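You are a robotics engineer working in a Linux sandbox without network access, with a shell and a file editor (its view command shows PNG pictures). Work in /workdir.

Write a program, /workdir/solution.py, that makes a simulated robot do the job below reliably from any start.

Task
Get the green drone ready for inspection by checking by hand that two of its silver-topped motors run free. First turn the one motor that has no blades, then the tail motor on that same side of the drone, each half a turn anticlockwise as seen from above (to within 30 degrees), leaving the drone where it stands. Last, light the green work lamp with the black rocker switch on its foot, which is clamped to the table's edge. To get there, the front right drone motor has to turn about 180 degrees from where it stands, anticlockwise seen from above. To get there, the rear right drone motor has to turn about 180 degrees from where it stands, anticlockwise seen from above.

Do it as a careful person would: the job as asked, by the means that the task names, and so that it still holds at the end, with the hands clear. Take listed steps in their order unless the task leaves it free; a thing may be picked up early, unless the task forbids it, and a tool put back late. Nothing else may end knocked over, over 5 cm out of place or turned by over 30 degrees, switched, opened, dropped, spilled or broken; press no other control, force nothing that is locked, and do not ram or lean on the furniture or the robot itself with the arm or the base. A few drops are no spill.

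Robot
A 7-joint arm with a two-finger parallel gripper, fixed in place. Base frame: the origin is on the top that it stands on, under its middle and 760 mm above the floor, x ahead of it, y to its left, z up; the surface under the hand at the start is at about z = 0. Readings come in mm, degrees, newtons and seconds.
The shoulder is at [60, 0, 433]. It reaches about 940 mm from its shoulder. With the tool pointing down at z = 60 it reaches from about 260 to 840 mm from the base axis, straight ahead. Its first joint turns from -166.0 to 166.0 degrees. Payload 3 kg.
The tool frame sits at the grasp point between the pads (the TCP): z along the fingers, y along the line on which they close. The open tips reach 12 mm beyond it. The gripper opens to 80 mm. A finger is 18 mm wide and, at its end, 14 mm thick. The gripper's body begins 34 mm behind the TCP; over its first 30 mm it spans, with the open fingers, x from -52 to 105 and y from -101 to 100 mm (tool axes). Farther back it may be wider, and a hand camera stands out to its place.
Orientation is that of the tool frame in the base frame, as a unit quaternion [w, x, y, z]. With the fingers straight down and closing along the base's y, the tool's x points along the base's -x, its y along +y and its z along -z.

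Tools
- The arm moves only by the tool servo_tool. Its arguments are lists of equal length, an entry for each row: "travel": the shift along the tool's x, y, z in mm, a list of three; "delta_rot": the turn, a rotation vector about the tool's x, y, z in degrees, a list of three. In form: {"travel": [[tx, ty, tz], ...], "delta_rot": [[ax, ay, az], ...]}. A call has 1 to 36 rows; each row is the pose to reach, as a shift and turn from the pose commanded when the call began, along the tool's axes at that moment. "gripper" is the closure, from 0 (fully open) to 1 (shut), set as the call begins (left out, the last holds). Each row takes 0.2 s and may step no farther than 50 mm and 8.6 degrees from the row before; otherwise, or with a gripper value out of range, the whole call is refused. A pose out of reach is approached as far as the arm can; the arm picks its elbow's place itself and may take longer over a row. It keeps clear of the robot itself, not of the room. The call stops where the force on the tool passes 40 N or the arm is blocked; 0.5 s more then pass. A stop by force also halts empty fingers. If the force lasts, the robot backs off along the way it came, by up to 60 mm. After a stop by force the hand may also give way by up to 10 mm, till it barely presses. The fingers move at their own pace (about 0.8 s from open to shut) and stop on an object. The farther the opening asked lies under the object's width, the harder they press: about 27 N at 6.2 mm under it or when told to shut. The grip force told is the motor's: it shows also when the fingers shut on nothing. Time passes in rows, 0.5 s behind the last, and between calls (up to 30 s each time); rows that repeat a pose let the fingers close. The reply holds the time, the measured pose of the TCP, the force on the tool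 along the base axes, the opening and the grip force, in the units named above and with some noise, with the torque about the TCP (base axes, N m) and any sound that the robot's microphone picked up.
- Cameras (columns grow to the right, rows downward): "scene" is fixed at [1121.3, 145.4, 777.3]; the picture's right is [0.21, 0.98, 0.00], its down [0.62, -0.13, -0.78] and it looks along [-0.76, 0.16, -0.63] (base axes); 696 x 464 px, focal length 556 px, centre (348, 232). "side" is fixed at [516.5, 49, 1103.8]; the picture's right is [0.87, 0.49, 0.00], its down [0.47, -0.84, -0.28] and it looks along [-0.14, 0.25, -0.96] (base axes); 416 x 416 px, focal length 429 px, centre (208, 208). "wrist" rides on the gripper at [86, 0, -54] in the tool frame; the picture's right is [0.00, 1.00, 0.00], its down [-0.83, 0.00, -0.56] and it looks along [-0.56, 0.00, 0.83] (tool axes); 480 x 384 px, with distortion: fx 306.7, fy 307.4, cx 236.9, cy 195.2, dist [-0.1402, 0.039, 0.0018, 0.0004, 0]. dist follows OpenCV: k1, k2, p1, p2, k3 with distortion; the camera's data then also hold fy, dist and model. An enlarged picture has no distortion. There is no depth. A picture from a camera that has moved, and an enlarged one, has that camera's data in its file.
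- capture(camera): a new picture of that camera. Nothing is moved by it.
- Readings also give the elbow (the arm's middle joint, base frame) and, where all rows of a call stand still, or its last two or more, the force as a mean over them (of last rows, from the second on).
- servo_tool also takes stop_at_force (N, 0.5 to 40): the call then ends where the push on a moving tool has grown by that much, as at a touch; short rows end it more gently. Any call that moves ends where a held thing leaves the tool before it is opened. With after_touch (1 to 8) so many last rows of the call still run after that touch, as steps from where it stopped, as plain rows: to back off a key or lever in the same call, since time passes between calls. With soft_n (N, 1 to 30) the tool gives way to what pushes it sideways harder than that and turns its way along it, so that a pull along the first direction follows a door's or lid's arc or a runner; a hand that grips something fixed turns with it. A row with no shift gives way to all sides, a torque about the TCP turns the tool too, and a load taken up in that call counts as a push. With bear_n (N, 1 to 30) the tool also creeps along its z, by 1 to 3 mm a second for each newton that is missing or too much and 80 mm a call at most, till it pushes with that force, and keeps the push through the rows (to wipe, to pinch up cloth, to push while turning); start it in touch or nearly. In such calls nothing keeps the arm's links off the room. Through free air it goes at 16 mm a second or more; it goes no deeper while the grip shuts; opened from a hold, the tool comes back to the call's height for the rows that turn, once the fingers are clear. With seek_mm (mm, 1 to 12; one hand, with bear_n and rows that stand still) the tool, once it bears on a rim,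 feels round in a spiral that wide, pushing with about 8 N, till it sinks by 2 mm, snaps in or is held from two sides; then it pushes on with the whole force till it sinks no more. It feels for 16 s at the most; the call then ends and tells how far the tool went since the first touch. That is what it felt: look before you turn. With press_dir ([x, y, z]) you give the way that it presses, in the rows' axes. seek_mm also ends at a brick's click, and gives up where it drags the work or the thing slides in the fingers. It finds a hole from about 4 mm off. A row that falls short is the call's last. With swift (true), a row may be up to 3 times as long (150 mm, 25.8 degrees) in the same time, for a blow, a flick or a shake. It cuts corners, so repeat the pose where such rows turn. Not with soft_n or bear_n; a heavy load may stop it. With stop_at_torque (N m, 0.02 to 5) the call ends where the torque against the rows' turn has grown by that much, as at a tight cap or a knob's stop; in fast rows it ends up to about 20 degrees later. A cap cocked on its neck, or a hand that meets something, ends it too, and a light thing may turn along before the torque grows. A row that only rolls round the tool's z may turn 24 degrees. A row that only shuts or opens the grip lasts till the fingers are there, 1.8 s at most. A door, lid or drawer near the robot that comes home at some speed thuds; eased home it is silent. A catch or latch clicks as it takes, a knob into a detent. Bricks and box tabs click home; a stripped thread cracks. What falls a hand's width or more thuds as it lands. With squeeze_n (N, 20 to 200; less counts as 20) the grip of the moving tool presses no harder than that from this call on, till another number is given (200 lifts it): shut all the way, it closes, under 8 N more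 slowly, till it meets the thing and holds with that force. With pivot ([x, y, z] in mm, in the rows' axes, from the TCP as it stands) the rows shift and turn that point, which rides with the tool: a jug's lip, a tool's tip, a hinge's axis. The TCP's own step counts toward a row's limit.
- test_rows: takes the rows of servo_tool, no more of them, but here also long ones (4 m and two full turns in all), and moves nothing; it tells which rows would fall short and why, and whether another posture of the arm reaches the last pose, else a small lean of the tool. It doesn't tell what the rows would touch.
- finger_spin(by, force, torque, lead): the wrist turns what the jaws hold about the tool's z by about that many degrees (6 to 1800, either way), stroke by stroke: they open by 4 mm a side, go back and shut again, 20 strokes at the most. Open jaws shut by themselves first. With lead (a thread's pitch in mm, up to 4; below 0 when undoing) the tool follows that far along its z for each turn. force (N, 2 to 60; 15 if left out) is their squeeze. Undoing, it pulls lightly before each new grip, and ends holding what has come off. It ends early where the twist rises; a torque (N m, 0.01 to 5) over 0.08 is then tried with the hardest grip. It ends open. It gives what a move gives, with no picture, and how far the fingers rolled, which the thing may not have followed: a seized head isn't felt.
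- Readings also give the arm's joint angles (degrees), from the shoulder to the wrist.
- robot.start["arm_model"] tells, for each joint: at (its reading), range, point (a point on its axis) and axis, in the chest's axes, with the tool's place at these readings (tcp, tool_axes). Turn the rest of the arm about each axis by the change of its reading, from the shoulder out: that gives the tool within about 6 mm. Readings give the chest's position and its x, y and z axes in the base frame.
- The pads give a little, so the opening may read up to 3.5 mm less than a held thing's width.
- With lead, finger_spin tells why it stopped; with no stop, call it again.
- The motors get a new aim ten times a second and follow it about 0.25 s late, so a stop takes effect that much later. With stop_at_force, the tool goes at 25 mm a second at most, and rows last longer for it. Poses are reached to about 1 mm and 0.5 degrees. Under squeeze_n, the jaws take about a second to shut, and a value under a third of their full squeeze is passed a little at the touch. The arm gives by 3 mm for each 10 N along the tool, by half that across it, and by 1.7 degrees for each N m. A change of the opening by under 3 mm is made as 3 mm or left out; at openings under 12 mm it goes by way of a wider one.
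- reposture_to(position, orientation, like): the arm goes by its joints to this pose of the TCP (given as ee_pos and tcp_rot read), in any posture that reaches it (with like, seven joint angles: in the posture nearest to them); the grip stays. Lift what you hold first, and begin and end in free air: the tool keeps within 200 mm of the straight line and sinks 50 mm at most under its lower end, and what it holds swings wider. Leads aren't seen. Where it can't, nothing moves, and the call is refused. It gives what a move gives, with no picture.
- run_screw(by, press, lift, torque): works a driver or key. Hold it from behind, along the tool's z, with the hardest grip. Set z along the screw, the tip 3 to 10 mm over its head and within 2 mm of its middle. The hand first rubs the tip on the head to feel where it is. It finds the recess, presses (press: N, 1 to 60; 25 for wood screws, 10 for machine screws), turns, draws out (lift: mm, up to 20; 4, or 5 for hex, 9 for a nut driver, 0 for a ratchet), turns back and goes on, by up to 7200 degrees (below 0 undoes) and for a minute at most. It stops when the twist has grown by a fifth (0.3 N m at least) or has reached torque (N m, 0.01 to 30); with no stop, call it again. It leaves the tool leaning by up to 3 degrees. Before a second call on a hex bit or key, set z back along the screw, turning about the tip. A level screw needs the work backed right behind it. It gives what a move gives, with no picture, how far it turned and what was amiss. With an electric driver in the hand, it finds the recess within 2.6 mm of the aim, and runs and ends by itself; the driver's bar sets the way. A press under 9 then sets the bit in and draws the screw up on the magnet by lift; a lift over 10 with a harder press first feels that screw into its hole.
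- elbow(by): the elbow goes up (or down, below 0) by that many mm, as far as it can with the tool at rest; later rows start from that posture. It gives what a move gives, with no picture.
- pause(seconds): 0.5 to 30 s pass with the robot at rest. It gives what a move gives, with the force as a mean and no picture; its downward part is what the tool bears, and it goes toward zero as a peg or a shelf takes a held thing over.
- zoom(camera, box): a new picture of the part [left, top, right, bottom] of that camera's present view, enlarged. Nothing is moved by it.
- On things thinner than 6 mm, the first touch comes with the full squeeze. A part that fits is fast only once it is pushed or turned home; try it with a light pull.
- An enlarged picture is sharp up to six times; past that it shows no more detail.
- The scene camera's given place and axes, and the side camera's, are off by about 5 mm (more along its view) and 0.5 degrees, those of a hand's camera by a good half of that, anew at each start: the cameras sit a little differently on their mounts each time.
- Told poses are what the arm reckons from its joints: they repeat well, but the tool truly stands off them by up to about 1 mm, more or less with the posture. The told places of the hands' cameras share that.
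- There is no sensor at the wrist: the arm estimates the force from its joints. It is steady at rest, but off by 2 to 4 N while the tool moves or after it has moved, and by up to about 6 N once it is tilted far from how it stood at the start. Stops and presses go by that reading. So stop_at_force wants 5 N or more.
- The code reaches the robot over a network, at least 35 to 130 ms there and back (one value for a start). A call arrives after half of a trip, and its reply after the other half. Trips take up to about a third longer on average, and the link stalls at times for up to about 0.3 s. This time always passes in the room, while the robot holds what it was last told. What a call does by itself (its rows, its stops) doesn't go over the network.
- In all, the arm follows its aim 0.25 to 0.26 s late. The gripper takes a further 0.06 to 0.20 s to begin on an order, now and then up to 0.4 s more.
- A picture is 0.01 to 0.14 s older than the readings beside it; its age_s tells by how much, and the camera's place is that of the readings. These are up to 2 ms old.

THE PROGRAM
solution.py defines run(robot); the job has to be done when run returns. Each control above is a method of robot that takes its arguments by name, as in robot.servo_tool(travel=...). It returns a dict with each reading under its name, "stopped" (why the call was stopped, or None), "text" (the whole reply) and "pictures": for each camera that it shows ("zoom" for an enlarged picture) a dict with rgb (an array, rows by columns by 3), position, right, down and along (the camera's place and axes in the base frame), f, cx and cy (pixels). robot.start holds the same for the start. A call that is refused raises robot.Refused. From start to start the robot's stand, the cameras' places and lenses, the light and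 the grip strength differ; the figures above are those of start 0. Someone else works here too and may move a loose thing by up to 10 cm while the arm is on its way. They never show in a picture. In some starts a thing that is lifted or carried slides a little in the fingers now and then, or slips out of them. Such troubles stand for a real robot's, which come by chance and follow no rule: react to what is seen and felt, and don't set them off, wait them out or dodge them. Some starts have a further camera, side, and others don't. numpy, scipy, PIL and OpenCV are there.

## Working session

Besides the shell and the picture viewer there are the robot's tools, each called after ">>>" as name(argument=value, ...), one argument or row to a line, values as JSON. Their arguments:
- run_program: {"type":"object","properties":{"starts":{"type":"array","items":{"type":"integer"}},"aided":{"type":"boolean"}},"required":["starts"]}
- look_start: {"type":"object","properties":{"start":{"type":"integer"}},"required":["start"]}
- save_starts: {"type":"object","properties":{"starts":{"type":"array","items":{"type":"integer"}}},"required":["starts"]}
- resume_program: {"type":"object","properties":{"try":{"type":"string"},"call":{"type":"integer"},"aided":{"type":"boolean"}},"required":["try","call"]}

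Start 0 reads:
time_s: 0.0
ee_pos: [411.7, 136.1, 315.9]
tcp_rot: [0.0, 0.001, 1.0, 0.0]
wrist_force: [0.0, 0.0, 0.0]
ft_torque: [0.0, 0.0, 0.0]
opening: 80.0
grip_force: 0.0
joint angles: [18.9, -19.1, 2.4, 158.1, 1.2, 41.0, 20.3]
elbow: [35.0, -4.9, 759.0]
chest position: [-0.1, 0.1, 433.2]
chest axes: [[1.0, -0.0002, 0.0], [0.0002, 1.0, 0.0], [0.0, 0.0, 1.0]]
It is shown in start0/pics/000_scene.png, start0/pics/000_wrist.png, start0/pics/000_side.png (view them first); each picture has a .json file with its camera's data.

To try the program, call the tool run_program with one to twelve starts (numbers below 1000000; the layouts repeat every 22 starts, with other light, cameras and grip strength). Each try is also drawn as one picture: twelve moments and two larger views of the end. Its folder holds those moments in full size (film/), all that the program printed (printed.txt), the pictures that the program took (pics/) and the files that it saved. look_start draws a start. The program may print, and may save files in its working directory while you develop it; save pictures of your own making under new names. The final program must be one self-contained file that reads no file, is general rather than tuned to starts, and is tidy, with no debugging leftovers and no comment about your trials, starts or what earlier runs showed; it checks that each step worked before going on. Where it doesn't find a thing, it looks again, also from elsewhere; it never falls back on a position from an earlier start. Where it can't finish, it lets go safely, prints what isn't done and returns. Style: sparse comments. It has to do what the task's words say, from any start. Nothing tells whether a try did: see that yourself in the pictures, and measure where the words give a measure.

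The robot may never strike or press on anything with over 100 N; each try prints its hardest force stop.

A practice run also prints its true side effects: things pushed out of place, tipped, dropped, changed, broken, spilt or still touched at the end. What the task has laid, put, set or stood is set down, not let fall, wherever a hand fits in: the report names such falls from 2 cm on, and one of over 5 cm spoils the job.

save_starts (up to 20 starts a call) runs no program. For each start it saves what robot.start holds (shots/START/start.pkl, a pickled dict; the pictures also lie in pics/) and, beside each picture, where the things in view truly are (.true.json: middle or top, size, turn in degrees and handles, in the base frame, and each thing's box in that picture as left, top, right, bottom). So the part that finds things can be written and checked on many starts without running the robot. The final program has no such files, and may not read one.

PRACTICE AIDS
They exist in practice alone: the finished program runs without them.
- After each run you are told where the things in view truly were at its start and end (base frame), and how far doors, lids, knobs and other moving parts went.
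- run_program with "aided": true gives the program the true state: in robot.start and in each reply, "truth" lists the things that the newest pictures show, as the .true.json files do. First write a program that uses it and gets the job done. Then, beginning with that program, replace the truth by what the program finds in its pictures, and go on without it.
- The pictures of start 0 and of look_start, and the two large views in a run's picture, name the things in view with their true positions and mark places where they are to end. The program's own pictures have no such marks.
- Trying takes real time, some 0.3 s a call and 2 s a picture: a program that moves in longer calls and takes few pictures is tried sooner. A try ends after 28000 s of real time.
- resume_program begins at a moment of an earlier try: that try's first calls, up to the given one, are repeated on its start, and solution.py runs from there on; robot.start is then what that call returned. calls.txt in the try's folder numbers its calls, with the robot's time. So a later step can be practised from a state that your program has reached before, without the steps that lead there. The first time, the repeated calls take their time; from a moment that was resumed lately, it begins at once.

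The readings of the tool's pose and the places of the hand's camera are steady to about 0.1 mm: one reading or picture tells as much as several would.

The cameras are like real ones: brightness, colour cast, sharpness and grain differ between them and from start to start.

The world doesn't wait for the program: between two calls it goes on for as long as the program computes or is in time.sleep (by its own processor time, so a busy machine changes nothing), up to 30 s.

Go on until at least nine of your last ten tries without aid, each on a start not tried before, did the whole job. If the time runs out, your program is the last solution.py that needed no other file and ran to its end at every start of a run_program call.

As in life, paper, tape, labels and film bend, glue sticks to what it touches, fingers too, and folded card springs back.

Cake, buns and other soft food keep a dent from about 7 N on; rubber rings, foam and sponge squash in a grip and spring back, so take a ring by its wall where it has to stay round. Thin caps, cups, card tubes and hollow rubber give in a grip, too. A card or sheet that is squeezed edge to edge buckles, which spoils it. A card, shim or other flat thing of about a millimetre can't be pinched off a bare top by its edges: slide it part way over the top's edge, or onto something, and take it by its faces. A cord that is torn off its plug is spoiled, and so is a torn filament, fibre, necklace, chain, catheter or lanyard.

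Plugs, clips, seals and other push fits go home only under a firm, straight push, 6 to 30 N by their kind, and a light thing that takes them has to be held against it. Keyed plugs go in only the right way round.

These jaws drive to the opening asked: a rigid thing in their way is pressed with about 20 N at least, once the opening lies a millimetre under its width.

```bash
cd /workdir; ls -laR . | head -50; cat start0/pics/*.json; nproc; python3 -V
```

```text
.:
total 16
drwxr-xr-x  4 agent agent 4096 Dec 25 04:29 .
drwxr-xr-x 22 root  root  4096 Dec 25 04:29 ..
drwxr-xr-x  2 agent agent 4096 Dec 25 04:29 pics
drwxr-xr-x  3 agent agent 4096 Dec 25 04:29 start0

./pics:
total 8
drwxr-xr-x 2 agent agent 4096 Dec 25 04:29 .
drwxr-xr-x 4 agent agent 4096 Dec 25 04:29 ..

./start0:
total 12
drwxr-xr-x 3 agent agent 4096 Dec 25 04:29 .
drwxr-xr-x 4 agent agent 4096 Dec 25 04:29 ..
drwxr-xr-x 2 agent agent 4096 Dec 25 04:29 pics

./start0/pics:
total 1176
drwxr-xr-x 2 agent agent   4096 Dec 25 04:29 .
drwxr-xr-x 3 agent agent   4096 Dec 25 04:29 ..
-rw-r--r-- 1 agent agent    194 Jan  1  1970 000_scene.json
-rw-r--r-- 1 agent agent 570952 Jan  1  1970 000_scene.png
-rw-r--r-- 1 agent agent    194 Jan  1  1970 000_side.json
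-rw-r--r-- 1 agent agent 328265 Jan  1  1970 000_side.png
-rw-r--r-- 1 agent agent    268 Jan  1  1970 000_wrist.json
-rw-r--r-- 1 agent agent 276653 Jan  1  1970 000_wrist.png
{"position": [1121.3, 145.4, 777.3], "right": [0.2113, 0.9774, 0.0], "down": [0.616, -0.1332, -0.7764], "along": [-0.7589, 0.1641, -0.6302], "f": 555.7, "cx": 348.0, "cy": 232.0, "age_s": 0.037}{"position": [516.5, 49.0, 1103.8], "right": [0.8721, 0.4894, 0.0], "down": [0.4693, -0.8363, -0.2836], "along": [-0.1388, 0.2473, -0.9589], "f": 429.0, "cx": 208.0, "cy": 208.0, "age_s": 0.064}{"position": [324.3, 135.8, 370.1], "right": [0.001, 1.0, 0.0026], "down": [0.8272, -0.0023, 0.5618], "along": [0.5618, 0.0015, -0.8272], "f": 306.7, "cx": 236.9, "cy": 195.2, "fy": 307.4, "dist": [-0.1402, 0.039, 0.0018, 0.0004, 0], "model": "radial", "age_s": 0.039}2
Python 3.13.15
```

View /workdir/start0/pics/000_scene.png

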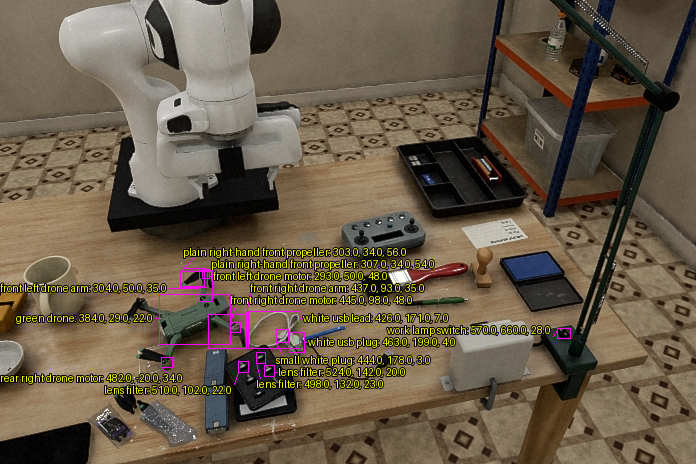

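View /workdir/start0/pics/000_wrist.png

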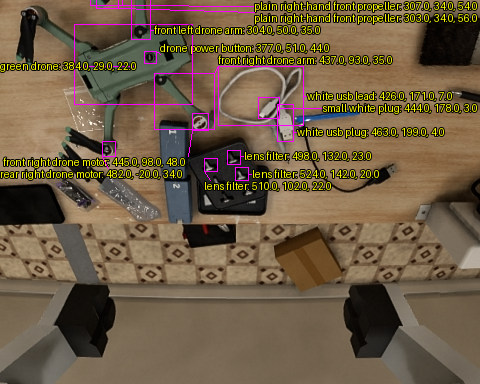

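View /workdir/start0/pics/000_side.png

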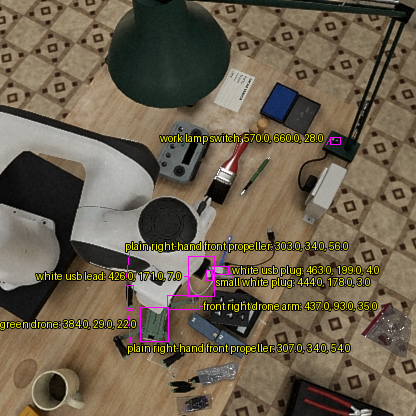

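>>> save_starts(
  starts=[0,1,2,3,4,5,6,7,8,9,10,11,12,13,14,15,16,17,18,19],
)

```text
shots/0: start.pkl, pics/000_scene.true.json, pics/000_wrist.true.json, pics/000_side.true.json
shots/1: start.pkl, pics/000_scene.true.json, pics/000_wrist.true.json, pics/000_side.true.json
shots/2: start.pkl, pics/000_scene.true.json, pics/000_wrist.true.json, pics/000_side.true.json
shots/3: start.pkl, pics/000_scene.true.json, pics/000_wrist.true.json, pics/000_side.true.json
shots/4: start.pkl, pics/000_scene.true.json, pics/000_wrist.true.json, pics/000_side.true.json
shots/5: start.pkl, pics/000_scene.true.json, pics/000_wrist.true.json, pics/000_side.true.json
shots/6: start.pkl, pics/000_scene.true.json, pics/000_wrist.true.json, pics/000_side.true.json
shots/7: start.pkl, pics/000_scene.true.json, pics/000_wrist.true.json, pics/000_side.true.json
shots/8: start.pkl, pics/000_scene.true.json, pics/000_wrist.true.json, pics/000_side.true.json
shots/9: start.pkl, pics/000_scene.true.json, pics/000_wrist.true.json, pics/000_side.true.json
shots/10: start.pkl, pics/000_scene.true.json, pics/000_wrist.true.json, pics/000_side.true.json
shots/11: start.pkl, pics/000_scene.true.json, pics/000_wrist.true.json, pics/000_side.true.json
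shots/12: start.pkl, pics/000_scene.true.json, pics/000_wrist.true.json, pics/000_side.true.json
shots/13: start.pkl, pics/000_scene.true.json, pics/000_wrist.true.json, pics/000_side.true.json
shots/14: start.pkl, pics/000_scene.true.json, pics/000_wrist.true.json, pics/000_side.true.json
shots/15: start.pkl, pics/000_scene.true.json, pics/000_wrist.true.json, pics/000_side.true.json
shots/16: start.pkl, pics/000_scene.true.json, pics/000_wrist.true.json, pics/000_side.true.json
shots/17: start.pkl, pics/000_scene.true.json, pics/000_wrist.true.json, pics/000_side.true.json
shots/18: start.pkl, pics/000_scene.true.json, pics/000_wrist.true.json, pics/000_side.true.json
shots/19: start.pkl, pics/000_scene.true.json, pics/000_wrist.true.json, pics/000_side.true.json
```

>>> save_starts(
  starts=[20,21,22,23,24,25,26,27,28,29,30,31,32,33,34,35,36,37,38,39],
)

```text
shots/20: start.pkl, pics/000_scene.true.json, pics/000_wrist.true.json, pics/000_side.true.json
shots/21: start.pkl, pics/000_scene.true.json, pics/000_wrist.true.json, pics/000_side.true.json
shots/22: start.pkl, pics/000_scene.true.json, pics/000_wrist.true.json, pics/000_side.true.json
shots/23: start.pkl, pics/000_scene.true.json, pics/000_wrist.true.json, pics/000_side.true.json
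shots/24: start.pkl, pics/000_scene.true.json, pics/000_wrist.true.json, pics/000_side.true.json
shots/25: start.pkl, pics/000_scene.true.json, pics/000_wrist.true.json, pics/000_side.true.json
shots/26: start.pkl, pics/000_scene.true.json, pics/000_wrist.true.json, pics/000_side.true.json
shots/27: start.pkl, pics/000_scene.true.json, pics/000_wrist.true.json, pics/000_side.true.json
shots/28: start.pkl, pics/000_scene.true.json, pics/000_wrist.true.json, pics/000_side.true.json
shots/29: start.pkl, pics/000_scene.true.json, pics/000_wrist.true.json, pics/000_side.true.json
shots/30: start.pkl, pics/000_scene.true.json, pics/000_wrist.true.json, pics/000_side.true.json
shots/31: start.pkl, pics/000_scene.true.json, pics/000_wrist.true.json, pics/000_side.true.json
shots/32: start.pkl, pics/000_scene.true.json, pics/000_wrist.true.json, pics/000_side.true.json
shots/33: start.pkl, pics/000_scene.true.json, pics/000_wrist.true.json, pics/000_side.true.json
shots/34: start.pkl, pics/000_scene.true.json, pics/000_wrist.true.json, pics/000_side.true.json
shots/35: start.pkl, pics/000_scene.true.json, pics/000_wrist.true.json, pics/000_side.true.json
shots/36: start.pkl, pics/000_scene.true.json, pics/000_wrist.true.json, pics/000_side.true.json
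shots/37: start.pkl, pics/000_scene.true.json, pics/000_wrist.true.json, pics/000_side.true.json
shots/38: start.pkl, pics/000_scene.true.json, pics/000_wrist.true.json, pics/000_side.true.json
shots/39: start.pkl, pics/000_scene.true.json, pics/000_wrist.true.json, pics/000_side.true.json
```

```bash
cd /workdir; ls shots/0 shots/0/pics; cat shots/0/pics/000_scene.true.json; echo; python3 -c "
import pickle
d=pickle.load(open('shots/0/start.pkl','rb'))
for k,v in d.items():
    if k=='pictures':
        for c,p in v.items(): print(c,{a:(b.shape if hasattr(b,'shape') and a=='rgb' else b) for a,b in p.items()})
    else: print(k,':',v)
"; pip list 2>/dev/null
```

```text
shots/0:
pics
start.pkl

shots/0/pics:
000_scene.json
000_scene.png
000_scene.true.json
000_side.json
000_side.png
000_side.true.json
000_wrist.json
000_wrist.png
000_wrist.true.json
{"time_s": 0.0, "things": [{"name": "front right drone motor", "centre": [445.0, 98.0, 48.0], "moves": "turns", "axis": [0.0, 0.0, 1.0], "pivot": [445.0, 98.0, 52.0], "now": 0.0, "shut_open": [0.0, 360.0], "box": [230, 322, 240, 332]}, {"name": "rear right drone motor", "centre": [482.0, -20.0, 34.0], "moves": "turns", "axis": [0.0, 0.0, 1.0], "pivot": [482.0, -20.0, 38.0], "now": 0.0, "shut_open": [0.0, 360.0], "box": [161, 357, 172, 367]}, {"name": "work lamp switch", "centre": [570.0, 660.0, 28.0], "handles": [[563.0, 660.0, 29.0], [576.0, 660.0, 31.0]], "moves": "turns", "axis": [0.0, 1.0, 0.0], "pivot": [570.0, 660.0, 26.0], "now": -0.0, "shut_open": [0.0, 20.0], "box": [557, 328, 570, 338]}, {"name": "front right drone arm", "centre": [437.0, 93.0, 35.0], "handles": [[423.0, 79.0, 40.0]], "moves": "turns", "axis": [0.0, 0.0, 1.0], "pivot": [400.0, 59.0, 40.0], "now": 90.0, "shut_open": [0.0, 90.0], "box": [208, 314, 246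, 348]}, {"name": "drone power button", "centre": [377.0, 51.0, 44.0], "handles": [[377.0, 51.0, 46.0]], "moves": "slides", "axis": [0.0, 0.0, -1.0], "now": -0.0, "shut_open": [0.0, 2.0]}, {"name": "plain right-hand front propeller", "centre": [307.0, 34.0, 54.0], "moves": "turns", "axis": [0.0, 0.0, 1.0], "pivot": [298.0, 52.0, 52.0], "now": -0.0, "shut_open": [0.0, 360.0], "box": [180, 271, 207, 287]}, {"name": "plain right-hand front propeller", "centre": [303.0, 34.0, 56.0], "moves": "turns", "axis": [0.0, 0.0, 1.0], "pivot": [289.0, 48.0, 52.0], "now": -0.0, "shut_open": [0.0, 360.0], "box": [183, 268, 204, 286]}, {"name": "front left drone motor", "centre": [293.0, 50.0, 48.0], "moves": "turns", "axis": [0.0, 0.0, 1.0], "pivot": [293.0, 50.0, 52.0], "now": -0.0, "shut_open": [0.0, 360.0], "box": [202, 269, 209, 278]}, {"name": "lens filter", "centre": [498.0, 132.0, 23.0], "size": [14.0, 17.0, 15.0], "yaw": 21.0, "tilt": 7, "foot_top_z": [14.0, 32.0], "box": [256, 352, 265, 363]}, {"name": "green drone", "centre": [384.0, 29.0, 22.0], "size": [120.0, 58.0, 44.0], "yaw": 108.0, "tilt": 0, "foot_top_z": [0.0, 44.0], "box": [159, 294, 230, 344]}, {"name": "white usb lead", "centre": [426.0, 171.0, 7.0], "corners": [[455.0, 181.0, 9.0], [398.0, 212.0, 2.0], [406.0, 140.0, 7.0], [448.0, 118.0, 2.0]], "top_z": 16.0, "box": [248, 311, 299, 348]}, {"name": "front left drone arm", "centre": [304.0, 50.0, 35.0], "handles": [[323.0, 47.0, 40.0]], "moves": "turns", "axis": [0.0, 0.0, -1.0], "pivot": [353.0, 44.0, 40.0], "now": 90.0, "shut_open": [0.0, 90.0], "box": [199, 270, 212, 301]}, {"name": "lens filter", "centre": [510.0, 102.0, 22.0], "size": [14.0, 17.0, 15.0], "yaw": 21.0, "tilt": 7, "foot_top_z": [13.0, 30.0], "box": [238, 361, 248, 372]}, {"name": "small white plug",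 "centre": [444.0, 178.0, 3.0], "size": [30.0, 10.0, 6.0], "yaw": -41.0, "tilt": 1, "foot_top_z": [0.0, 7.0], "box": [276, 329, 288, 342]}, {"name": "lens filter", "centre": [524.0, 142.0, 20.0], "size": [14.0, 17.0, 15.0], "yaw": 21.0, "tilt": 7, "foot_top_z": [11.0, 28.0], "box": [264, 365, 274, 376]}, {"name": "white usb plug", "centre": [463.0, 199.0, 4.0], "size": [45.0, 17.0, 8.0], "yaw": 15.0, "tilt": 0, "foot_top_z": [0.0, 8.0], "box": [289, 332, 304, 352]}]}
stopped : None
text : time_s: 0.0
ee_pos: [411.7, 136.1, 315.9]
tcp_rot: [0.0, 0.001, 1.0, 0.0]
wrist_force: [0.0, 0.0, 0.0]
ft_torque: [0.0, 0.0, 0.0]
opening: 80.0
grip_force: 0.0
joint angles: [18.9, -19.1, 2.4, 158.1, 1.2, 41.0, 20.3]
elbow: [35.0, -4.9, 759.0]
chest position: [-0.1, 0.1, 433.2]
chest axes: [[1.0, -0.0002, 0.0], [0.0002, 1.0, 0.0], [0.0, 0.0, 1.0]]
time_s : 0.0
ee_pos : [411.7, 136.1, 315.9]
tcp_rot : [0.0, 0.001, 1.0, 0.0]
wrist_force : [0.0, 0.0, 0.0]
ft_torque : [0.0, 0.0, 0.0]
opening : 80.0
grip_force : 0.0
joint angles : [18.9, -19.1, 2.4, 158.1, 1.2, 41.0, 20.3]
elbow : [35.0, -4.9, 759.0]
chest position : [-0.1, 0.1, 433.2]
chest axes : [[1.0, -0.0002, 0.0], [0.0002, 1.0, 0.0], [0.0, 0.0, 1.0]]
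scene {'position': array([1121.3,  145.4,  777.3]), 'right': array([0.2113, 0.9774, 0.    ]), 'down': array([ 0.616 , -0.1332, -0.7764]), 'along': array([-0.7589,  0.1641, -0.6302]), 'f': 555.7, 'cx': 348.0, 'cy': 232.0, 'age_s': 0.037, 'rgb': (464, 696, 3)}
wrist {'position': array([324.3, 135.8, 370.1]), 'right': array([0.001 , 1.    , 0.0026]), 'down': array([ 0.8272, -0.0023,  0.5618]), 'along': array([ 0.5618,  0.0015, -0.8272]), 'f': 306.7, 'cx': 236.9, 'cy': 195.2, 'fy': 307.4, 'dist': array([-0.1402,  0.039 ,  0.0018,  0.0004,  0.    ]), 'model': 'radial', 'age_s': 0.039, 'rgb': (384, 480, 3)}
side {'position': array([ 516.5,   49. , 1103.8]), 'right': array([0.8721, 0.4894, 0.    ]), 'down': array([ 0.4693, -0.8363, -0.2836]), 'along': array([-0.1388,  0.2473, -0.9589]), 'f': 429.0, 'cx': 208.0, 'cy': 208.0, 'age_s': 0.064, 'rgb': (416, 416, 3)}
arm_model : {'at': [18.89, -19.06, 2.44, 158.08, 1.23, 40.97, 20.31], 'range': [[-164.0, 164.0], [-99.0, 99.0], [-164.0, 164.0], [6.0, 174.0], [-164.0, 164.0], [-33.0, 179.0], [-209.0, 119.0]], 'point': [[60.0, 0.0, 0.0], [60.0, 0.0, 0.0], [-37.6, -33.4, 298.7], [34.9, -4.9, 325.6], [328.9, 105.6, 89.8], [328.9, 105.6, 89.8], [411.5, 136.1, -17.2]], 'axis': [[0.0, 0.0, 1.0], [-0.3237, 0.9462, 0.0], [-0.309, -0.1057, 0.9452], [-0.3614, 0.9323, -0.0139], [0.615, 0.2272, -0.7551], [-0.3463, 0.9381, 0.0002], [-0.0001, 0.0002, -1.0]], 'slides': [False, False, False, False, False, False, False], 'tcp': [411.5, 136.1, -117.2], 'tool_axes': [[-1.0, 0.0009, 0.0001], [0.0009, 1.0, 0.0002], [-0.0001, 0.0002, -1.0]]}
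```

```bash
cd /workdir; pip list 2>/dev/null; python3 -c "import numpy,scipy,cv2,PIL;print(numpy.__version__,scipy.__version__,cv2.__version__,PIL.__version__)"; python3 -c "import torch" ; python3 -c "import sklearn"; which gcc cc g++; free -g
cat > summ.py <<'E'
import json,pickle,glob,numpy as np
for s in range(40):
    d=pickle.load(open(f'shots/{s}/start.pkl','rb'))
    T={}
    for f in glob.glob(f'shots/{s}/pics/*.true.json'):
        for t in json.load(open(f))['things']: T[t['name']]=t
    print(s,list(d['pictures']),d['ee_pos'],d['tcp_rot'],d['pictures']['scene']['position'],d['pictures']['scene']['rgb'].shape, d['chest position'])
    for n,t in T.items():
        if 'motor' in n or 'switch' in n or n.endswith('drone'):
            print('    ',n,t['centre'],t.get('yaw',''),t.get('size',''),t.get('handles',''),t.get('axis',''),t.get('now',''))
E
python3 summ.py
```

```text
2.3.5 1.16.1 4.12.0 12.3.0
               total        used        free      shared  buff/cache   available
Mem:               3           0           3           0           0           3
Swap:              0           0           0
0 ['scene', 'wrist', 'side'] [411.7, 136.1, 315.9] [0.0, 0.001, 1.0, 0.0] [1121.3  145.4  777.3] (464, 696, 3) [-0.1, 0.1, 433.2]
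     front right drone motor [445.0, 98.0, 48.0]    [0.0, 0.0, 1.0] 0.0
     rear right drone motor [482.0, -20.0, 34.0]    [0.0, 0.0, 1.0] 0.0
     work lamp switch [570.0, 660.0, 28.0]   [[563.0, 660.0, 29.0], [576.0, 660.0, 31.0]] [0.0, 1.0, 0.0] -0.0
     front left drone motor [293.0, 50.0, 48.0]    [0.0, 0.0, 1.0] -0.0
     green drone [384.0, 29.0, 22.0] 108.0 [120.0, 58.0, 44.0]   
1 ['scene', 'wrist', 'side'] [421.6, 240.7, 314.3] [0.0, 0.002, 1.0, 0.0] [ 866.9 -190.8  899. ] (464, 696, 3) [-0.1, -0.1, 433.0]
     front right drone motor [445.0, -2.0, 48.0]    [0.0, 0.0, 1.0] 0.0
     rear right drone motor [482.0, -120.0, 34.0]    [0.0, 0.0, 1.0] 0.0
     work lamp switch [570.0, 560.0, 28.0]   [[563.0, 560.0, 29.0], [576.0, 560.0, 31.0]] [0.0, 1.0, 0.0] -0.0
2 ['scene', 'wrist', 'side'] [205.0, 396.6, 371.0] [0.0, 0.0, 1.0, 0.0] [1084.1 -117.9 1221.3] (464, 696, 3) [0.2, 0.1, 433.0]
     front right drone motor [445.0, 48.0, 48.0]    [0.0, 0.0, 1.0] 0.0
     rear right drone motor [482.0, -70.0, 34.0]    [0.0, 0.0, 1.0] 0.0
     work lamp switch [570.0, 610.0, 28.0]   [[563.0, 610.0, 29.0], [576.0, 610.0, 31.0]] [0.0, 1.0, 0.0] -0.0
3 ['scene', 'wrist', 'side'] [453.9, 327.8, 335.1] [0.0, 0.0, 1.0, 0.0] [876.3 619.7 913.5] (464, 696, 3) [0.0, 0.1, 433.0]
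     front right drone motor [445.0, 98.0, 48.0]    [0.0, 0.0, 1.0] 0.0
     rear right drone motor [482.0, -20.0, 34.0]    [0.0, 0.0, 1.0] 0.0
     work lamp switch [570.0, 660.0, 28.0]   [[563.0, 660.0, 29.0], [576.0, 660.0, 31.0]] [0.0, 1.0, 0.0] -0.0
4 ['scene', 'wrist', 'side'] [482.5, -56.0, 280.1] [0.001, 0.001, 1.0, 0.0] [ -1.6 615.2 904.4] (464, 696, 3) [0.1, -0.0, 433.1]
     front right drone motor [445.0, -2.0, 48.0]    [0.0, 0.0, 1.0] 0.0
     rear right drone motor [482.0, -120.0, 34.0]    [0.0, 0.0, 1.0] 0.0
     work lamp switch [570.0, 560.0, 28.0]   [[563.0, 560.0, 29.0], [576.0, 560.0, 31.0]] [0.0, 1.0, 0.0] -0.0
     green drone [384.0, -71.0, 22.0] 108.0 [120.0, 58.0, 44.0]   
5 ['scene', 'wrist', 'side'] [492.5, -100.4, 294.2] [0.0, 0.0, 1.0, 0.001] [168.7 913.9 758.8] (464, 696, 3) [-0.1, -0.1, 433.1]
     front right drone motor [445.0, 48.0, 48.0]    [0.0, 0.0, 1.0] 0.0
     rear right drone motor [482.0, -70.0, 34.0]    [0.0, 0.0, 1.0] 0.0
     work lamp switch [570.0, 610.0, 28.0]   [[563.0, 610.0, 29.0], [576.0, 610.0, 31.0]] [0.0, 1.0, 0.0] -0.0
6 ['scene', 'wrist', 'side'] [457.2, 149.5, 364.0] [-0.001, 0.001, 1.0, -0.001] [1101.5  217.2  810.7] (464, 696, 3) [-0.0, 0.1, 433.0]
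     front right drone motor [445.0, 98.0, 48.0]    [0.0, 0.0, 1.0] 0.0
     rear right drone motor [482.0, -20.0, 34.0]    [0.0, 0.0, 1.0] 0.0
     work lamp switch [570.0, 660.0, 28.0]   [[563.0, 660.0, 29.0], [576.0, 660.0, 31.0]] [0.0, 1.0, 0.0] -0.0
7 ['scene', 'wrist', 'side'] [422.7, 237.9, 297.9] [0.0, 0.0, 1.0, 0.0] [970.6 -62.1 875. ] (464, 696, 3) [0.2, -0.1, 432.9]
     front right drone motor [445.0, -2.0, 48.0]    [0.0, 0.0, 1.0] 0.0
     rear right drone motor [482.0, -120.0, 34.0]    [0.0, 0.0, 1.0] 0.0
     work lamp switch [570.0, 560.0, 28.0]   [[563.0, 560.0, 29.0], [576.0, 560.0, 31.0]] [0.0, 1.0, 0.0] -0.0
8 ['scene', 'wrist', 'side'] [420.8, 240.9, 306.9] [0.0, 0.0, 1.0, 0.0] [1144.8  246.8  740.6] (464, 696, 3) [0.1, -0.0, 432.9]
     front right drone motor [445.0, 48.0, 48.0]    [0.0, 0.0, 1.0] 0.0
     rear right drone motor [482.0, -70.0, 34.0]    [0.0, 0.0, 1.0] 0.0
     work lamp switch [570.0, 610.0, 28.0]   [[563.0, 610.0, 29.0], [576.0, 610.0, 31.0]] [0.0, 1.0, 0.0] -0.0
9 ['scene', 'wrist', 'side'] [496.4, -94.2, 322.4] [0.003, -0.002, 1.0, 0.0] [946.1 283.5 955.5] (464, 696, 3) [0.2, 0.1, 433.1]
     front right drone motor [445.0, 98.0, 48.0]    [0.0, 0.0, 1.0] 0.0
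     rear right drone motor [482.0, -19.0, 34.0]    [0.0, 0.0, 1.0] 0.0
     work lamp switch [570.0, 660.0, 28.0]   [[562.0, 660.0, 29.0], [576.0, 660.0, 31.0]] [0.0, 1.0, 0.0] -0.0
10 ['scene', 'wrist', 'side'] [504.9, -14.8, 385.8] [0.0, 0.0, 1.0, 0.0] [756.6 779.2 785.6] (464, 696, 3) [-0.0, -0.1, 433.0]
     front right drone motor [445.0, -2.0, 48.0]    [0.0, 0.0, 1.0] 0.0
     rear right drone motor [482.0, -120.0, 34.0]    [0.0, 0.0, 1.0] 0.0
     work lamp switch [570.0, 560.0, 28.0]   [[563.0, 560.0, 29.0], [576.0, 560.0, 31.0]] [0.0, 1.0, 0.0] -0.0
11 ['scene', 'wrist', 'side'] [396.3, 117.5, 381.6] [0.0, 0.0, 1.0, 0.0] [1002.1  258.   899. ] (464, 696, 3) [0.1, -0.1, 433.2]
     front right drone motor [445.0, 48.0, 48.0]    [0.0, 0.0, 1.0] 0.0
     rear right drone motor [482.0, -70.0, 34.0]    [0.0, 0.0, 1.0] 0.0
     work lamp switch [570.0, 610.0, 28.0]   [[563.0, 610.0, 29.0], [576.0, 610.0, 31.0]] [0.0, 1.0, 0.0] -0.0
     green drone [384.0, -21.0, 22.0] 108.0 [120.0, 58.0, 44.0]   
12 ['scene', 'wrist', 'side'] [486.1, 163.0, 349.3] [0.0, 0.0, 1.0, 0.0] [-190.   566.3  848.7] (464, 696, 3) [0.2, -0.1, 432.9]
     front right drone motor [445.0, 98.0, 48.0]    [0.0, 0.0, 1.0] 0.0
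     rear right drone motor [482.0, -19.0, 34.0]    [0.0, 0.0, 1.0] 0.0
     work lamp switch [570.0, 660.0, 28.0]   [[562.0, 660.0, 29.0], [576.0, 660.0, 31.0]] [0.0, 1.0, 0.0] -0.0
13 ['scene', 'wrist', 'side'] [442.0, 79.7, 367.2] [0.001, 0.001, 1.0, 0.0] [1089.6 -420.5 1078.6] (464, 696, 3) [0.0, -0.0, 433.0]
     front right drone motor [445.0, -2.0, 48.0]    [0.0, 0.0, 1.0] 0.0
     rear right drone motor [482.0, -120.0, 34.0]    [0.0, 0.0, 1.0] 0.0
     work lamp switch [570.0, 560.0, 28.0]   [[563.0, 560.0, 29.0], [576.0, 560.0, 31.0]] [0.0, 1.0, 0.0] -0.0
14 ['scene', 'wrist', 'side'] [420.4, 336.1, 386.3] [0.001, 0.0, 1.0, 0.001] [-199.9  569.5  811.4] (464, 696, 3) [0.1, 0.1, 433.0]
     front right drone motor [445.0, 48.0, 48.0]    [0.0, 0.0, 1.0] 0.0
     rear right drone motor [482.0, -70.0, 34.0]    [0.0, 0.0, 1.0] 0.0
     work lamp switch [570.0, 610.0, 28.0]   [[563.0, 610.0, 29.0], [576.0, 610.0, 31.0]] [0.0, 1.0, 0.0] -0.0
15 ['scene', 'wrist', 'side'] [477.3, -87.3, 349.2] [0.001, -0.001, 1.0, 0.0] [-38.7 643.8 924.1] (464, 696, 3) [0.0, 0.0, 432.9]
     front right drone motor [445.0, 98.0, 48.0]    [0.0, 0.0, 1.0] 0.0
     rear right drone motor [482.0, -20.0, 34.0]    [0.0, 0.0, 1.0] 0.0
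     work lamp switch [570.0, 660.0, 28.0]   [[563.0, 660.0, 29.0], [576.0, 660.0, 31.0]] [0.0, 1.0, 0.0] -0.0
     rear left drone motor [331.0, -67.0, 34.0]    [0.0, 0.0, 1.0] -0.0
16 ['scene', 'wrist', 'side'] [504.9, -91.7, 357.3] [0.001, 0.0, 1.0, 0.0] [ 35.9 615.9 924.1] (464, 696, 3) [0.1, -0.0, 433.0]
     front right drone motor [445.0, -2.0, 48.0]    [0.0, 0.0, 1.0] 0.0
     rear right drone motor [482.0, -119.0, 34.0]    [0.0, 0.0, 1.0] 0.0
     work lamp switch [570.0, 560.0, 28.0]   [[562.0, 560.0, 29.0], [576.0, 560.0, 31.0]] [0.0, 1.0, 0.0] -0.0
     green drone [384.0, -71.0, 22.0] 108.0 [120.0, 58.0, 44.0]   
17 ['scene', 'wrist', 'side'] [252.6, 407.5, 345.7] [-0.001, 0.001, 1.0, 0.0] [954.4 477.4 890.2] (464, 696, 3) [0.0, 0.1, 433.2]
     front right drone motor [445.0, 48.0, 48.0]    [0.0, 0.0, 1.0] 0.0
     rear right drone motor [482.0, -70.0, 34.0]    [0.0, 0.0, 1.0] 0.0
     work lamp switch [570.0, 610.0, 28.0]   [[563.0, 610.0, 29.0], [576.0, 610.0, 31.0]] [0.0, 1.0, 0.0] -0.0
18 ['scene', 'wrist', 'side'] [422.1, 189.3, 327.8] [-0.001, 0.0, 1.0, -0.001] [ 715.  -256.   932.5] (464, 696, 3) [-0.1, -0.2, 433.1]
     front right drone motor [445.0, 48.0, 48.0]    [0.0, 0.0, 1.0] 0.0
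     rear right drone motor [482.0, -70.0, 34.0]    [0.0, 0.0, 1.0] 0.0
     work lamp switch [570.0, 610.0, 28.0]   [[563.0, 610.0, 29.0], [576.0, 610.0, 31.0]] [0.0, 1.0, 0.0] -0.0
19 ['scene', 'wrist', 'side'] [121.8, 456.6, 385.4] [0.0, 0.0, 1.0, 0.0] [ 389.5 -481.   840.7] (464, 696, 3) [0.1, 0.2, 433.0]
     front right drone motor [445.0, 48.0, 48.0]    [0.0, 0.0, 1.0] 0.0
     rear right drone motor [482.0, -69.0, 34.0]    [0.0, 0.0, 1.0] 0.0
     work lamp switch [570.0, 610.0, 28.0]   [[562.0, 610.0, 29.0], [576.0, 610.0, 31.0]] [0.0, 1.0, 0.0] -0.0
20 ['scene', 'wrist', 'side'] [248.9, 478.5, 362.0] [0.0, 0.0, 1.0, 0.0] [ 499.5 -497.1  782.5] (464, 696, 3) [-0.1, -0.0, 433.0]
     front right drone motor [445.0, 48.0, 48.0]    [0.0, 0.0, 1.0] 0.0
     work lamp switch [570.0, 610.0, 28.0]   [[563.0, 610.0, 29.0], [576.0, 610.0, 31.0]] [0.0, 1.0, 0.0] -0.0
21 ['scene', 'wrist', 'side'] [478.8, -108.6, 315.2] [0.0, 0.001, 1.0, -0.001] [-255.3  657.1  681.1] (464, 696, 3) [0.1, -0.0, 432.9]
     front right drone motor [445.0, 48.0, 48.0]    [0.0, 0.0, 1.0] 0.0
     rear right drone motor [482.0, -70.0, 34.0]    [0.0, 0.0, 1.0] 0.0
     work lamp switch [570.0, 610.0, 28.0]   [[563.0, 610.0, 29.0], [576.0, 610.0, 31.0]] [0.0, 1.0, 0.0] -0.0
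     green drone [384.0, -21.0, 22.0] 108.0 [120.0, 58.0, 44.0]   
     rear left drone motor [331.0, -117.0, 34.0]    [0.0, 0.0, 1.0] -0.0
22 ['scene', 'wrist', 'side'] [517.5, 152.5, 323.5] [0.0, 0.0, 1.0, 0.0] [-187.1 1075.4  987.3] (464, 696, 3) [-0.0, 0.0, 432.9]
     front right drone motor [445.0, 98.0, 48.0]    [0.0, 0.0, 1.0] 0.0
     rear right drone motor [482.0, -20.0, 34.0]    [0.0, 0.0, 1.0] 0.0
     work lamp switch [570.0, 660.0, 28.0]   [[563.0, 660.0, 29.0], [576.0, 660.0, 31.0]] [0.0, 1.0, 0.0] -0.0
23 ['scene', 'wrist', 'side'] [421.5, 240.1, 362.7] [0.0, 0.001, 1.0, 0.0] [1048.    47.5  831.2] (464, 696, 3) [-0.0, 0.1, 432.9]
     front right drone motor [445.0, -2.0, 48.0]    [0.0, 0.0, 1.0] 0.0
     rear right drone motor [482.0, -120.0, 34.0]    [0.0, 0.0, 1.0] 0.0
     work lamp switch [570.0, 560.0, 28.0]   [[563.0, 560.0, 29.0], [576.0, 560.0, 31.0]] [0.0, 1.0, 0.0] -0.0
24 ['scene', 'wrist', 'side'] [170.9, 460.9, 321.4] [0.0, 0.0, 1.0, 0.0] [1096.6   86.3  774.2] (464, 696, 3) [-0.2, -0.1, 432.9]
     front right drone motor [445.0, 48.0, 48.0]    [0.0, 0.0, 1.0] 0.0
     rear right drone motor [482.0, -69.0, 34.0]    [0.0, 0.0, 1.0] 0.0
     work lamp switch [570.0, 610.0, 28.0]   [[562.0, 610.0, 29.0], [576.0, 610.0, 31.0]] [0.0, 1.0, 0.0] -0.0
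25 ['scene', 'wrist', 'side'] [155.7, 482.7, 284.2] [0.0, 0.0, 1.0, 0.0] [ 374.  -514.   747.1] (464, 696, 3) [0.1, -0.1, 433.2]
     front right drone motor [445.0, 98.0, 48.0]    [0.0, 0.0, 1.0] 0.0
     work lamp switch [570.0, 660.0, 28.0]   [[563.0, 660.0, 29.0], [576.0, 660.0, 31.0]] [0.0, 1.0, 0.0] -0.0
26 ['scene', 'wrist', 'side'] [237.8, 435.9, 359.2] [0.0, 0.0, 1.0, 0.0] [1170.   263.   676.8] (464, 696, 3) [-0.1, 0.2, 433.0]
     front right drone motor [445.0, -2.0, 48.0]    [0.0, 0.0, 1.0] 0.0
     rear right drone motor [482.0, -120.0, 34.0]    [0.0, 0.0, 1.0] 0.0
     work lamp switch [570.0, 560.0, 28.0]   [[563.0, 560.0, 29.0], [576.0, 560.0, 31.0]] [0.0, 1.0, 0.0] -0.0
27 ['scene', 'wrist', 'side'] [151.2, 378.7, 291.8] [0.0, 0.0, 1.0, 0.0] [ 674.9 -343.9  888.7] (464, 696, 3) [0.0, -0.1, 433.1]
     front right drone motor [445.0, 48.0, 48.0]    [0.0, 0.0, 1.0] 0.0
     rear right drone motor [482.0, -70.0, 34.0]    [0.0, 0.0, 1.0] 0.0
     work lamp switch [570.0, 610.0, 28.0]   [[563.0, 610.0, 29.0], [576.0, 610.0, 31.0]] [0.0, 1.0, 0.0] -0.0
28 ['scene', 'wrist', 'side'] [417.8, 338.5, 287.1] [0.0, 0.0, 1.0, 0.0] [1013.8  619.2  797.5] (464, 696, 3) [-0.1, -0.0, 433.0]
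     front right drone motor [445.0, 98.0, 48.0]    [0.0, 0.0, 1.0] 0.0
     rear right drone motor [482.0, -20.0, 34.0]    [0.0, 0.0, 1.0] 0.0
     work lamp switch [570.0, 660.0, 28.0]   [[563.0, 660.0, 29.0], [576.0, 660.0, 31.0]] [0.0, 1.0, 0.0] -0.0
29 ['scene', 'wrist', 'side'] [462.7, -145.3, 298.8] [0.0, 0.0, 1.0, 0.0] [1074.5  -64.1  766.6] (464, 696, 3) [-0.0, -0.2, 433.3]
     front right drone motor [445.0, -2.0, 48.0]    [0.0, 0.0, 1.0] 0.0
     rear right drone motor [482.0, -120.0, 34.0]    [0.0, 0.0, 1.0] 0.0
     work lamp switch [570.0, 560.0, 28.0]   [[563.0, 560.0, 29.0], [576.0, 560.0, 31.0]] [0.0, 1.0, 0.0] -0.0
     green drone [384.0, -71.0, 22.0] 108.0 [120.0, 58.0, 44.0]   
     rear left drone motor [331.0, -167.0, 34.0]    [0.0, 0.0, 1.0] -0.0
30 ['scene', 'wrist', 'side'] [484.9, -58.0, 280.3] [-0.001, 0.0, 1.0, 0.0] [-65.5 588.9 910.2] (464, 696, 3) [0.2, 0.1, 432.9]
     front right drone motor [445.0, 48.0, 48.0]    [0.0, 0.0, 1.0] 0.0
     rear right drone motor [482.0, -69.0, 34.0]    [0.0, 0.0, 1.0] 0.0
     work lamp switch [570.0, 610.0, 28.0]   [[562.0, 610.0, 29.0], [576.0, 610.0, 31.0]] [0.0, 1.0, 0.0] -0.0
     green drone [384.0, -21.0, 22.0] 108.0 [120.0, 58.0, 44.0]   
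31 ['scene', 'wrist', 'side'] [480.4, 63.0, 282.7] [-0.001, -0.001, 1.0, 0.0] [-71.5 531.2 955.1] (464, 696, 3) [0.0, 0.0, 433.0]
     front right drone motor [445.0, 98.0, 48.0]    [0.0, 0.0, 1.0] 0.0
     rear right drone motor [482.0, -20.0, 34.0]    [0.0, 0.0, 1.0] 0.0
     work lamp switch [570.0, 660.0, 28.0]   [[563.0, 660.0, 29.0], [576.0, 660.0, 31.0]] [0.0, 1.0, 0.0] -0.0
     green drone [384.0, 29.0, 22.0] 108.0 [120.0, 58.0, 44.0]   
32 ['scene', 'wrist', 'side'] [181.9, 487.9, 330.7] [0.0, 0.0, 1.0, 0.0] [1020.8  462.2  796.5] (464, 696, 3) [0.1, 0.0, 432.8]
     front right drone motor [445.0, -2.0, 48.0]    [0.0, 0.0, 1.0] 0.0
     rear right drone motor [482.0, -119.0, 34.0]    [0.0, 0.0, 1.0] 0.0
     work lamp switch [570.0, 560.0, 28.0]   [[562.0, 560.0, 29.0], [576.0, 560.0, 31.0]] [0.0, 1.0, 0.0] -0.0
33 ['scene', 'wrist', 'side'] [283.3, 328.1, 350.0] [0.0, 0.0, 1.0, 0.0] [869.  -27.2 960.1] (464, 696, 3) [-0.0, -0.0, 432.9]
     front right drone motor [445.0, 48.0, 48.0]    [0.0, 0.0, 1.0] 0.0
     rear right drone motor [482.0, -70.0, 34.0]    [0.0, 0.0, 1.0] 0.0
     work lamp switch [570.0, 610.0, 28.0]   [[563.0, 610.0, 29.0], [576.0, 610.0, 31.0]] [0.0, 1.0, 0.0] -0.0
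34 ['scene', 'wrist', 'side'] [161.5, 485.4, 323.1] [0.0, 0.0, 1.0, 0.0] [ 981.9 -174.5  770.1] (464, 696, 3) [-0.0, 0.0, 432.9]
     front right drone motor [445.0, 98.0, 48.0]    [0.0, 0.0, 1.0] 0.0
     rear right drone motor [482.0, -19.0, 34.0]    [0.0, 0.0, 1.0] 0.0
     work lamp switch [570.0, 660.0, 28.0]   [[562.0, 660.0, 29.0], [576.0, 660.0, 31.0]] [0.0, 1.0, 0.0] -0.0
35 ['scene', 'wrist', 'side'] [396.0, 280.0, 334.5] [0.0, 0.0, 1.0, 0.0] [1107.6  244.1  770.8] (464, 696, 3) [-0.0, -0.0, 433.1]
     front right drone motor [445.0, -2.0, 48.0]    [0.0, 0.0, 1.0] 0.0
     rear right drone motor [482.0, -120.0, 34.0]    [0.0, 0.0, 1.0] 0.0
     work lamp switch [570.0, 560.0, 28.0]   [[563.0, 560.0, 29.0], [576.0, 560.0, 31.0]] [0.0, 1.0, 0.0] -0.0
36 ['scene', 'wrist', 'side'] [469.7, 120.4, 303.0] [0.0, 0.0, 1.0, 0.0] [ 953.2 -257.8  767.4] (464, 696, 3) [0.0, 0.1, 432.9]
     front right drone motor [445.0, 48.0, 48.0]    [0.0, 0.0, 1.0] 0.0
     rear right drone motor [482.0, -70.0, 34.0]    [0.0, 0.0, 1.0] 0.0
     work lamp switch [570.0, 610.0, 28.0]   [[563.0, 610.0, 29.0], [576.0, 610.0, 31.0]] [0.0, 1.0, 0.0] -0.0
37 ['scene', 'wrist', 'side'] [464.4, 136.1, 318.6] [0.001, -0.001, 1.0, 0.0] [ 31.7 907.  750.6] (464, 696, 3) [-0.1, -0.2, 433.1]
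     front right drone motor [445.0, 98.0, 48.0]    [0.0, 0.0, 1.0] 0.0
     rear right drone motor [482.0, -20.0, 34.0]    [0.0, 0.0, 1.0] 0.0
     work lamp switch [570.0, 660.0, 28.0]   [[563.0, 660.0, 29.0], [576.0, 660.0, 31.0]] [0.0, 1.0, 0.0] -0.0
     green drone [384.0, 29.0, 22.0] 108.0 [120.0, 58.0, 44.0]   
38 ['scene', 'wrist', 'side'] [346.0, 340.0, 321.5] [0.0, 0.0, 1.0, 0.0] [ 782.7 -325.9  866.4] (464, 696, 3) [-0.0, 0.1, 433.0]
     front right drone motor [445.0, -2.0, 48.0]    [0.0, 0.0, 1.0] 0.0
     rear right drone motor [482.0, -120.0, 34.0]    [0.0, 0.0, 1.0] 0.0
     work lamp switch [570.0, 560.0, 28.0]   [[563.0, 560.0, 29.0], [576.0, 560.0, 31.0]] [0.0, 1.0, 0.0] -0.0
39 ['scene', 'wrist', 'side'] [485.1, -14.2, 348.9] [0.0, 0.0, 1.0, 0.0] [1055.4  548.   754.8] (464, 696, 3) [0.1, -0.0, 433.0]
     front right drone motor [445.0, 48.0, 48.0]    [0.0, 0.0, 1.0] 0.0
     rear right drone motor [482.0, -69.0, 34.0]    [0.0, 0.0, 1.0] 0.0
     work lamp switch [570.0, 610.0, 28.0]   [[562.0, 610.0, 29.0], [576.0, 610.0, 31.0]] [0.0, 1.0, 0.0] -0.0
     green drone [384.0, -21.0, 22.0] 108.0 [120.0, 58.0, 44.0]   Traceback (most recent call last):
  File "<string>", line 1, in <module>
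    import torch
ModuleNotFoundError: No module named 'torch'
Traceback (most recent call last):
  File "<string>", line 1, in <module>
    import sklearn
ModuleNotFoundError: No module named 'sklearn'
which: no gcc in (/usr/local/sbin:/usr/local/bin:/usr/sbin:/usr/bin:/sbin:/bin)
which: no cc in (/usr/local/sbin:/usr/local/bin:/usr/sbin:/usr/bin:/sbin:/bin)
which: no g++ in (/usr/local/sbin:/usr/local/bin:/usr/sbin:/usr/bin:/sbin:/bin)
```

```bash
cd /workdir; mkdir -p v; python3 -c "
import pickle,numpy as np
from PIL import Image
for name,cam,n,cols in [('a','scene',range(0,6),2),('b','scene',range(6,12),2),('w','wrist',range(0,12),4),('s','side',range(0,12),4)]:
    ims=[pickle.load(open(f'shots/{s}/start.pkl','rb'))['pictures'][cam]['rgb'] for s in n]
    rows=[np.hstack(ims[i:i+cols]) for i in range(0,len(ims),cols)]
    Image.fromarray(np.vstack(rows)).save(f'v/{name}.png')
"
```

```text
(no output)
```

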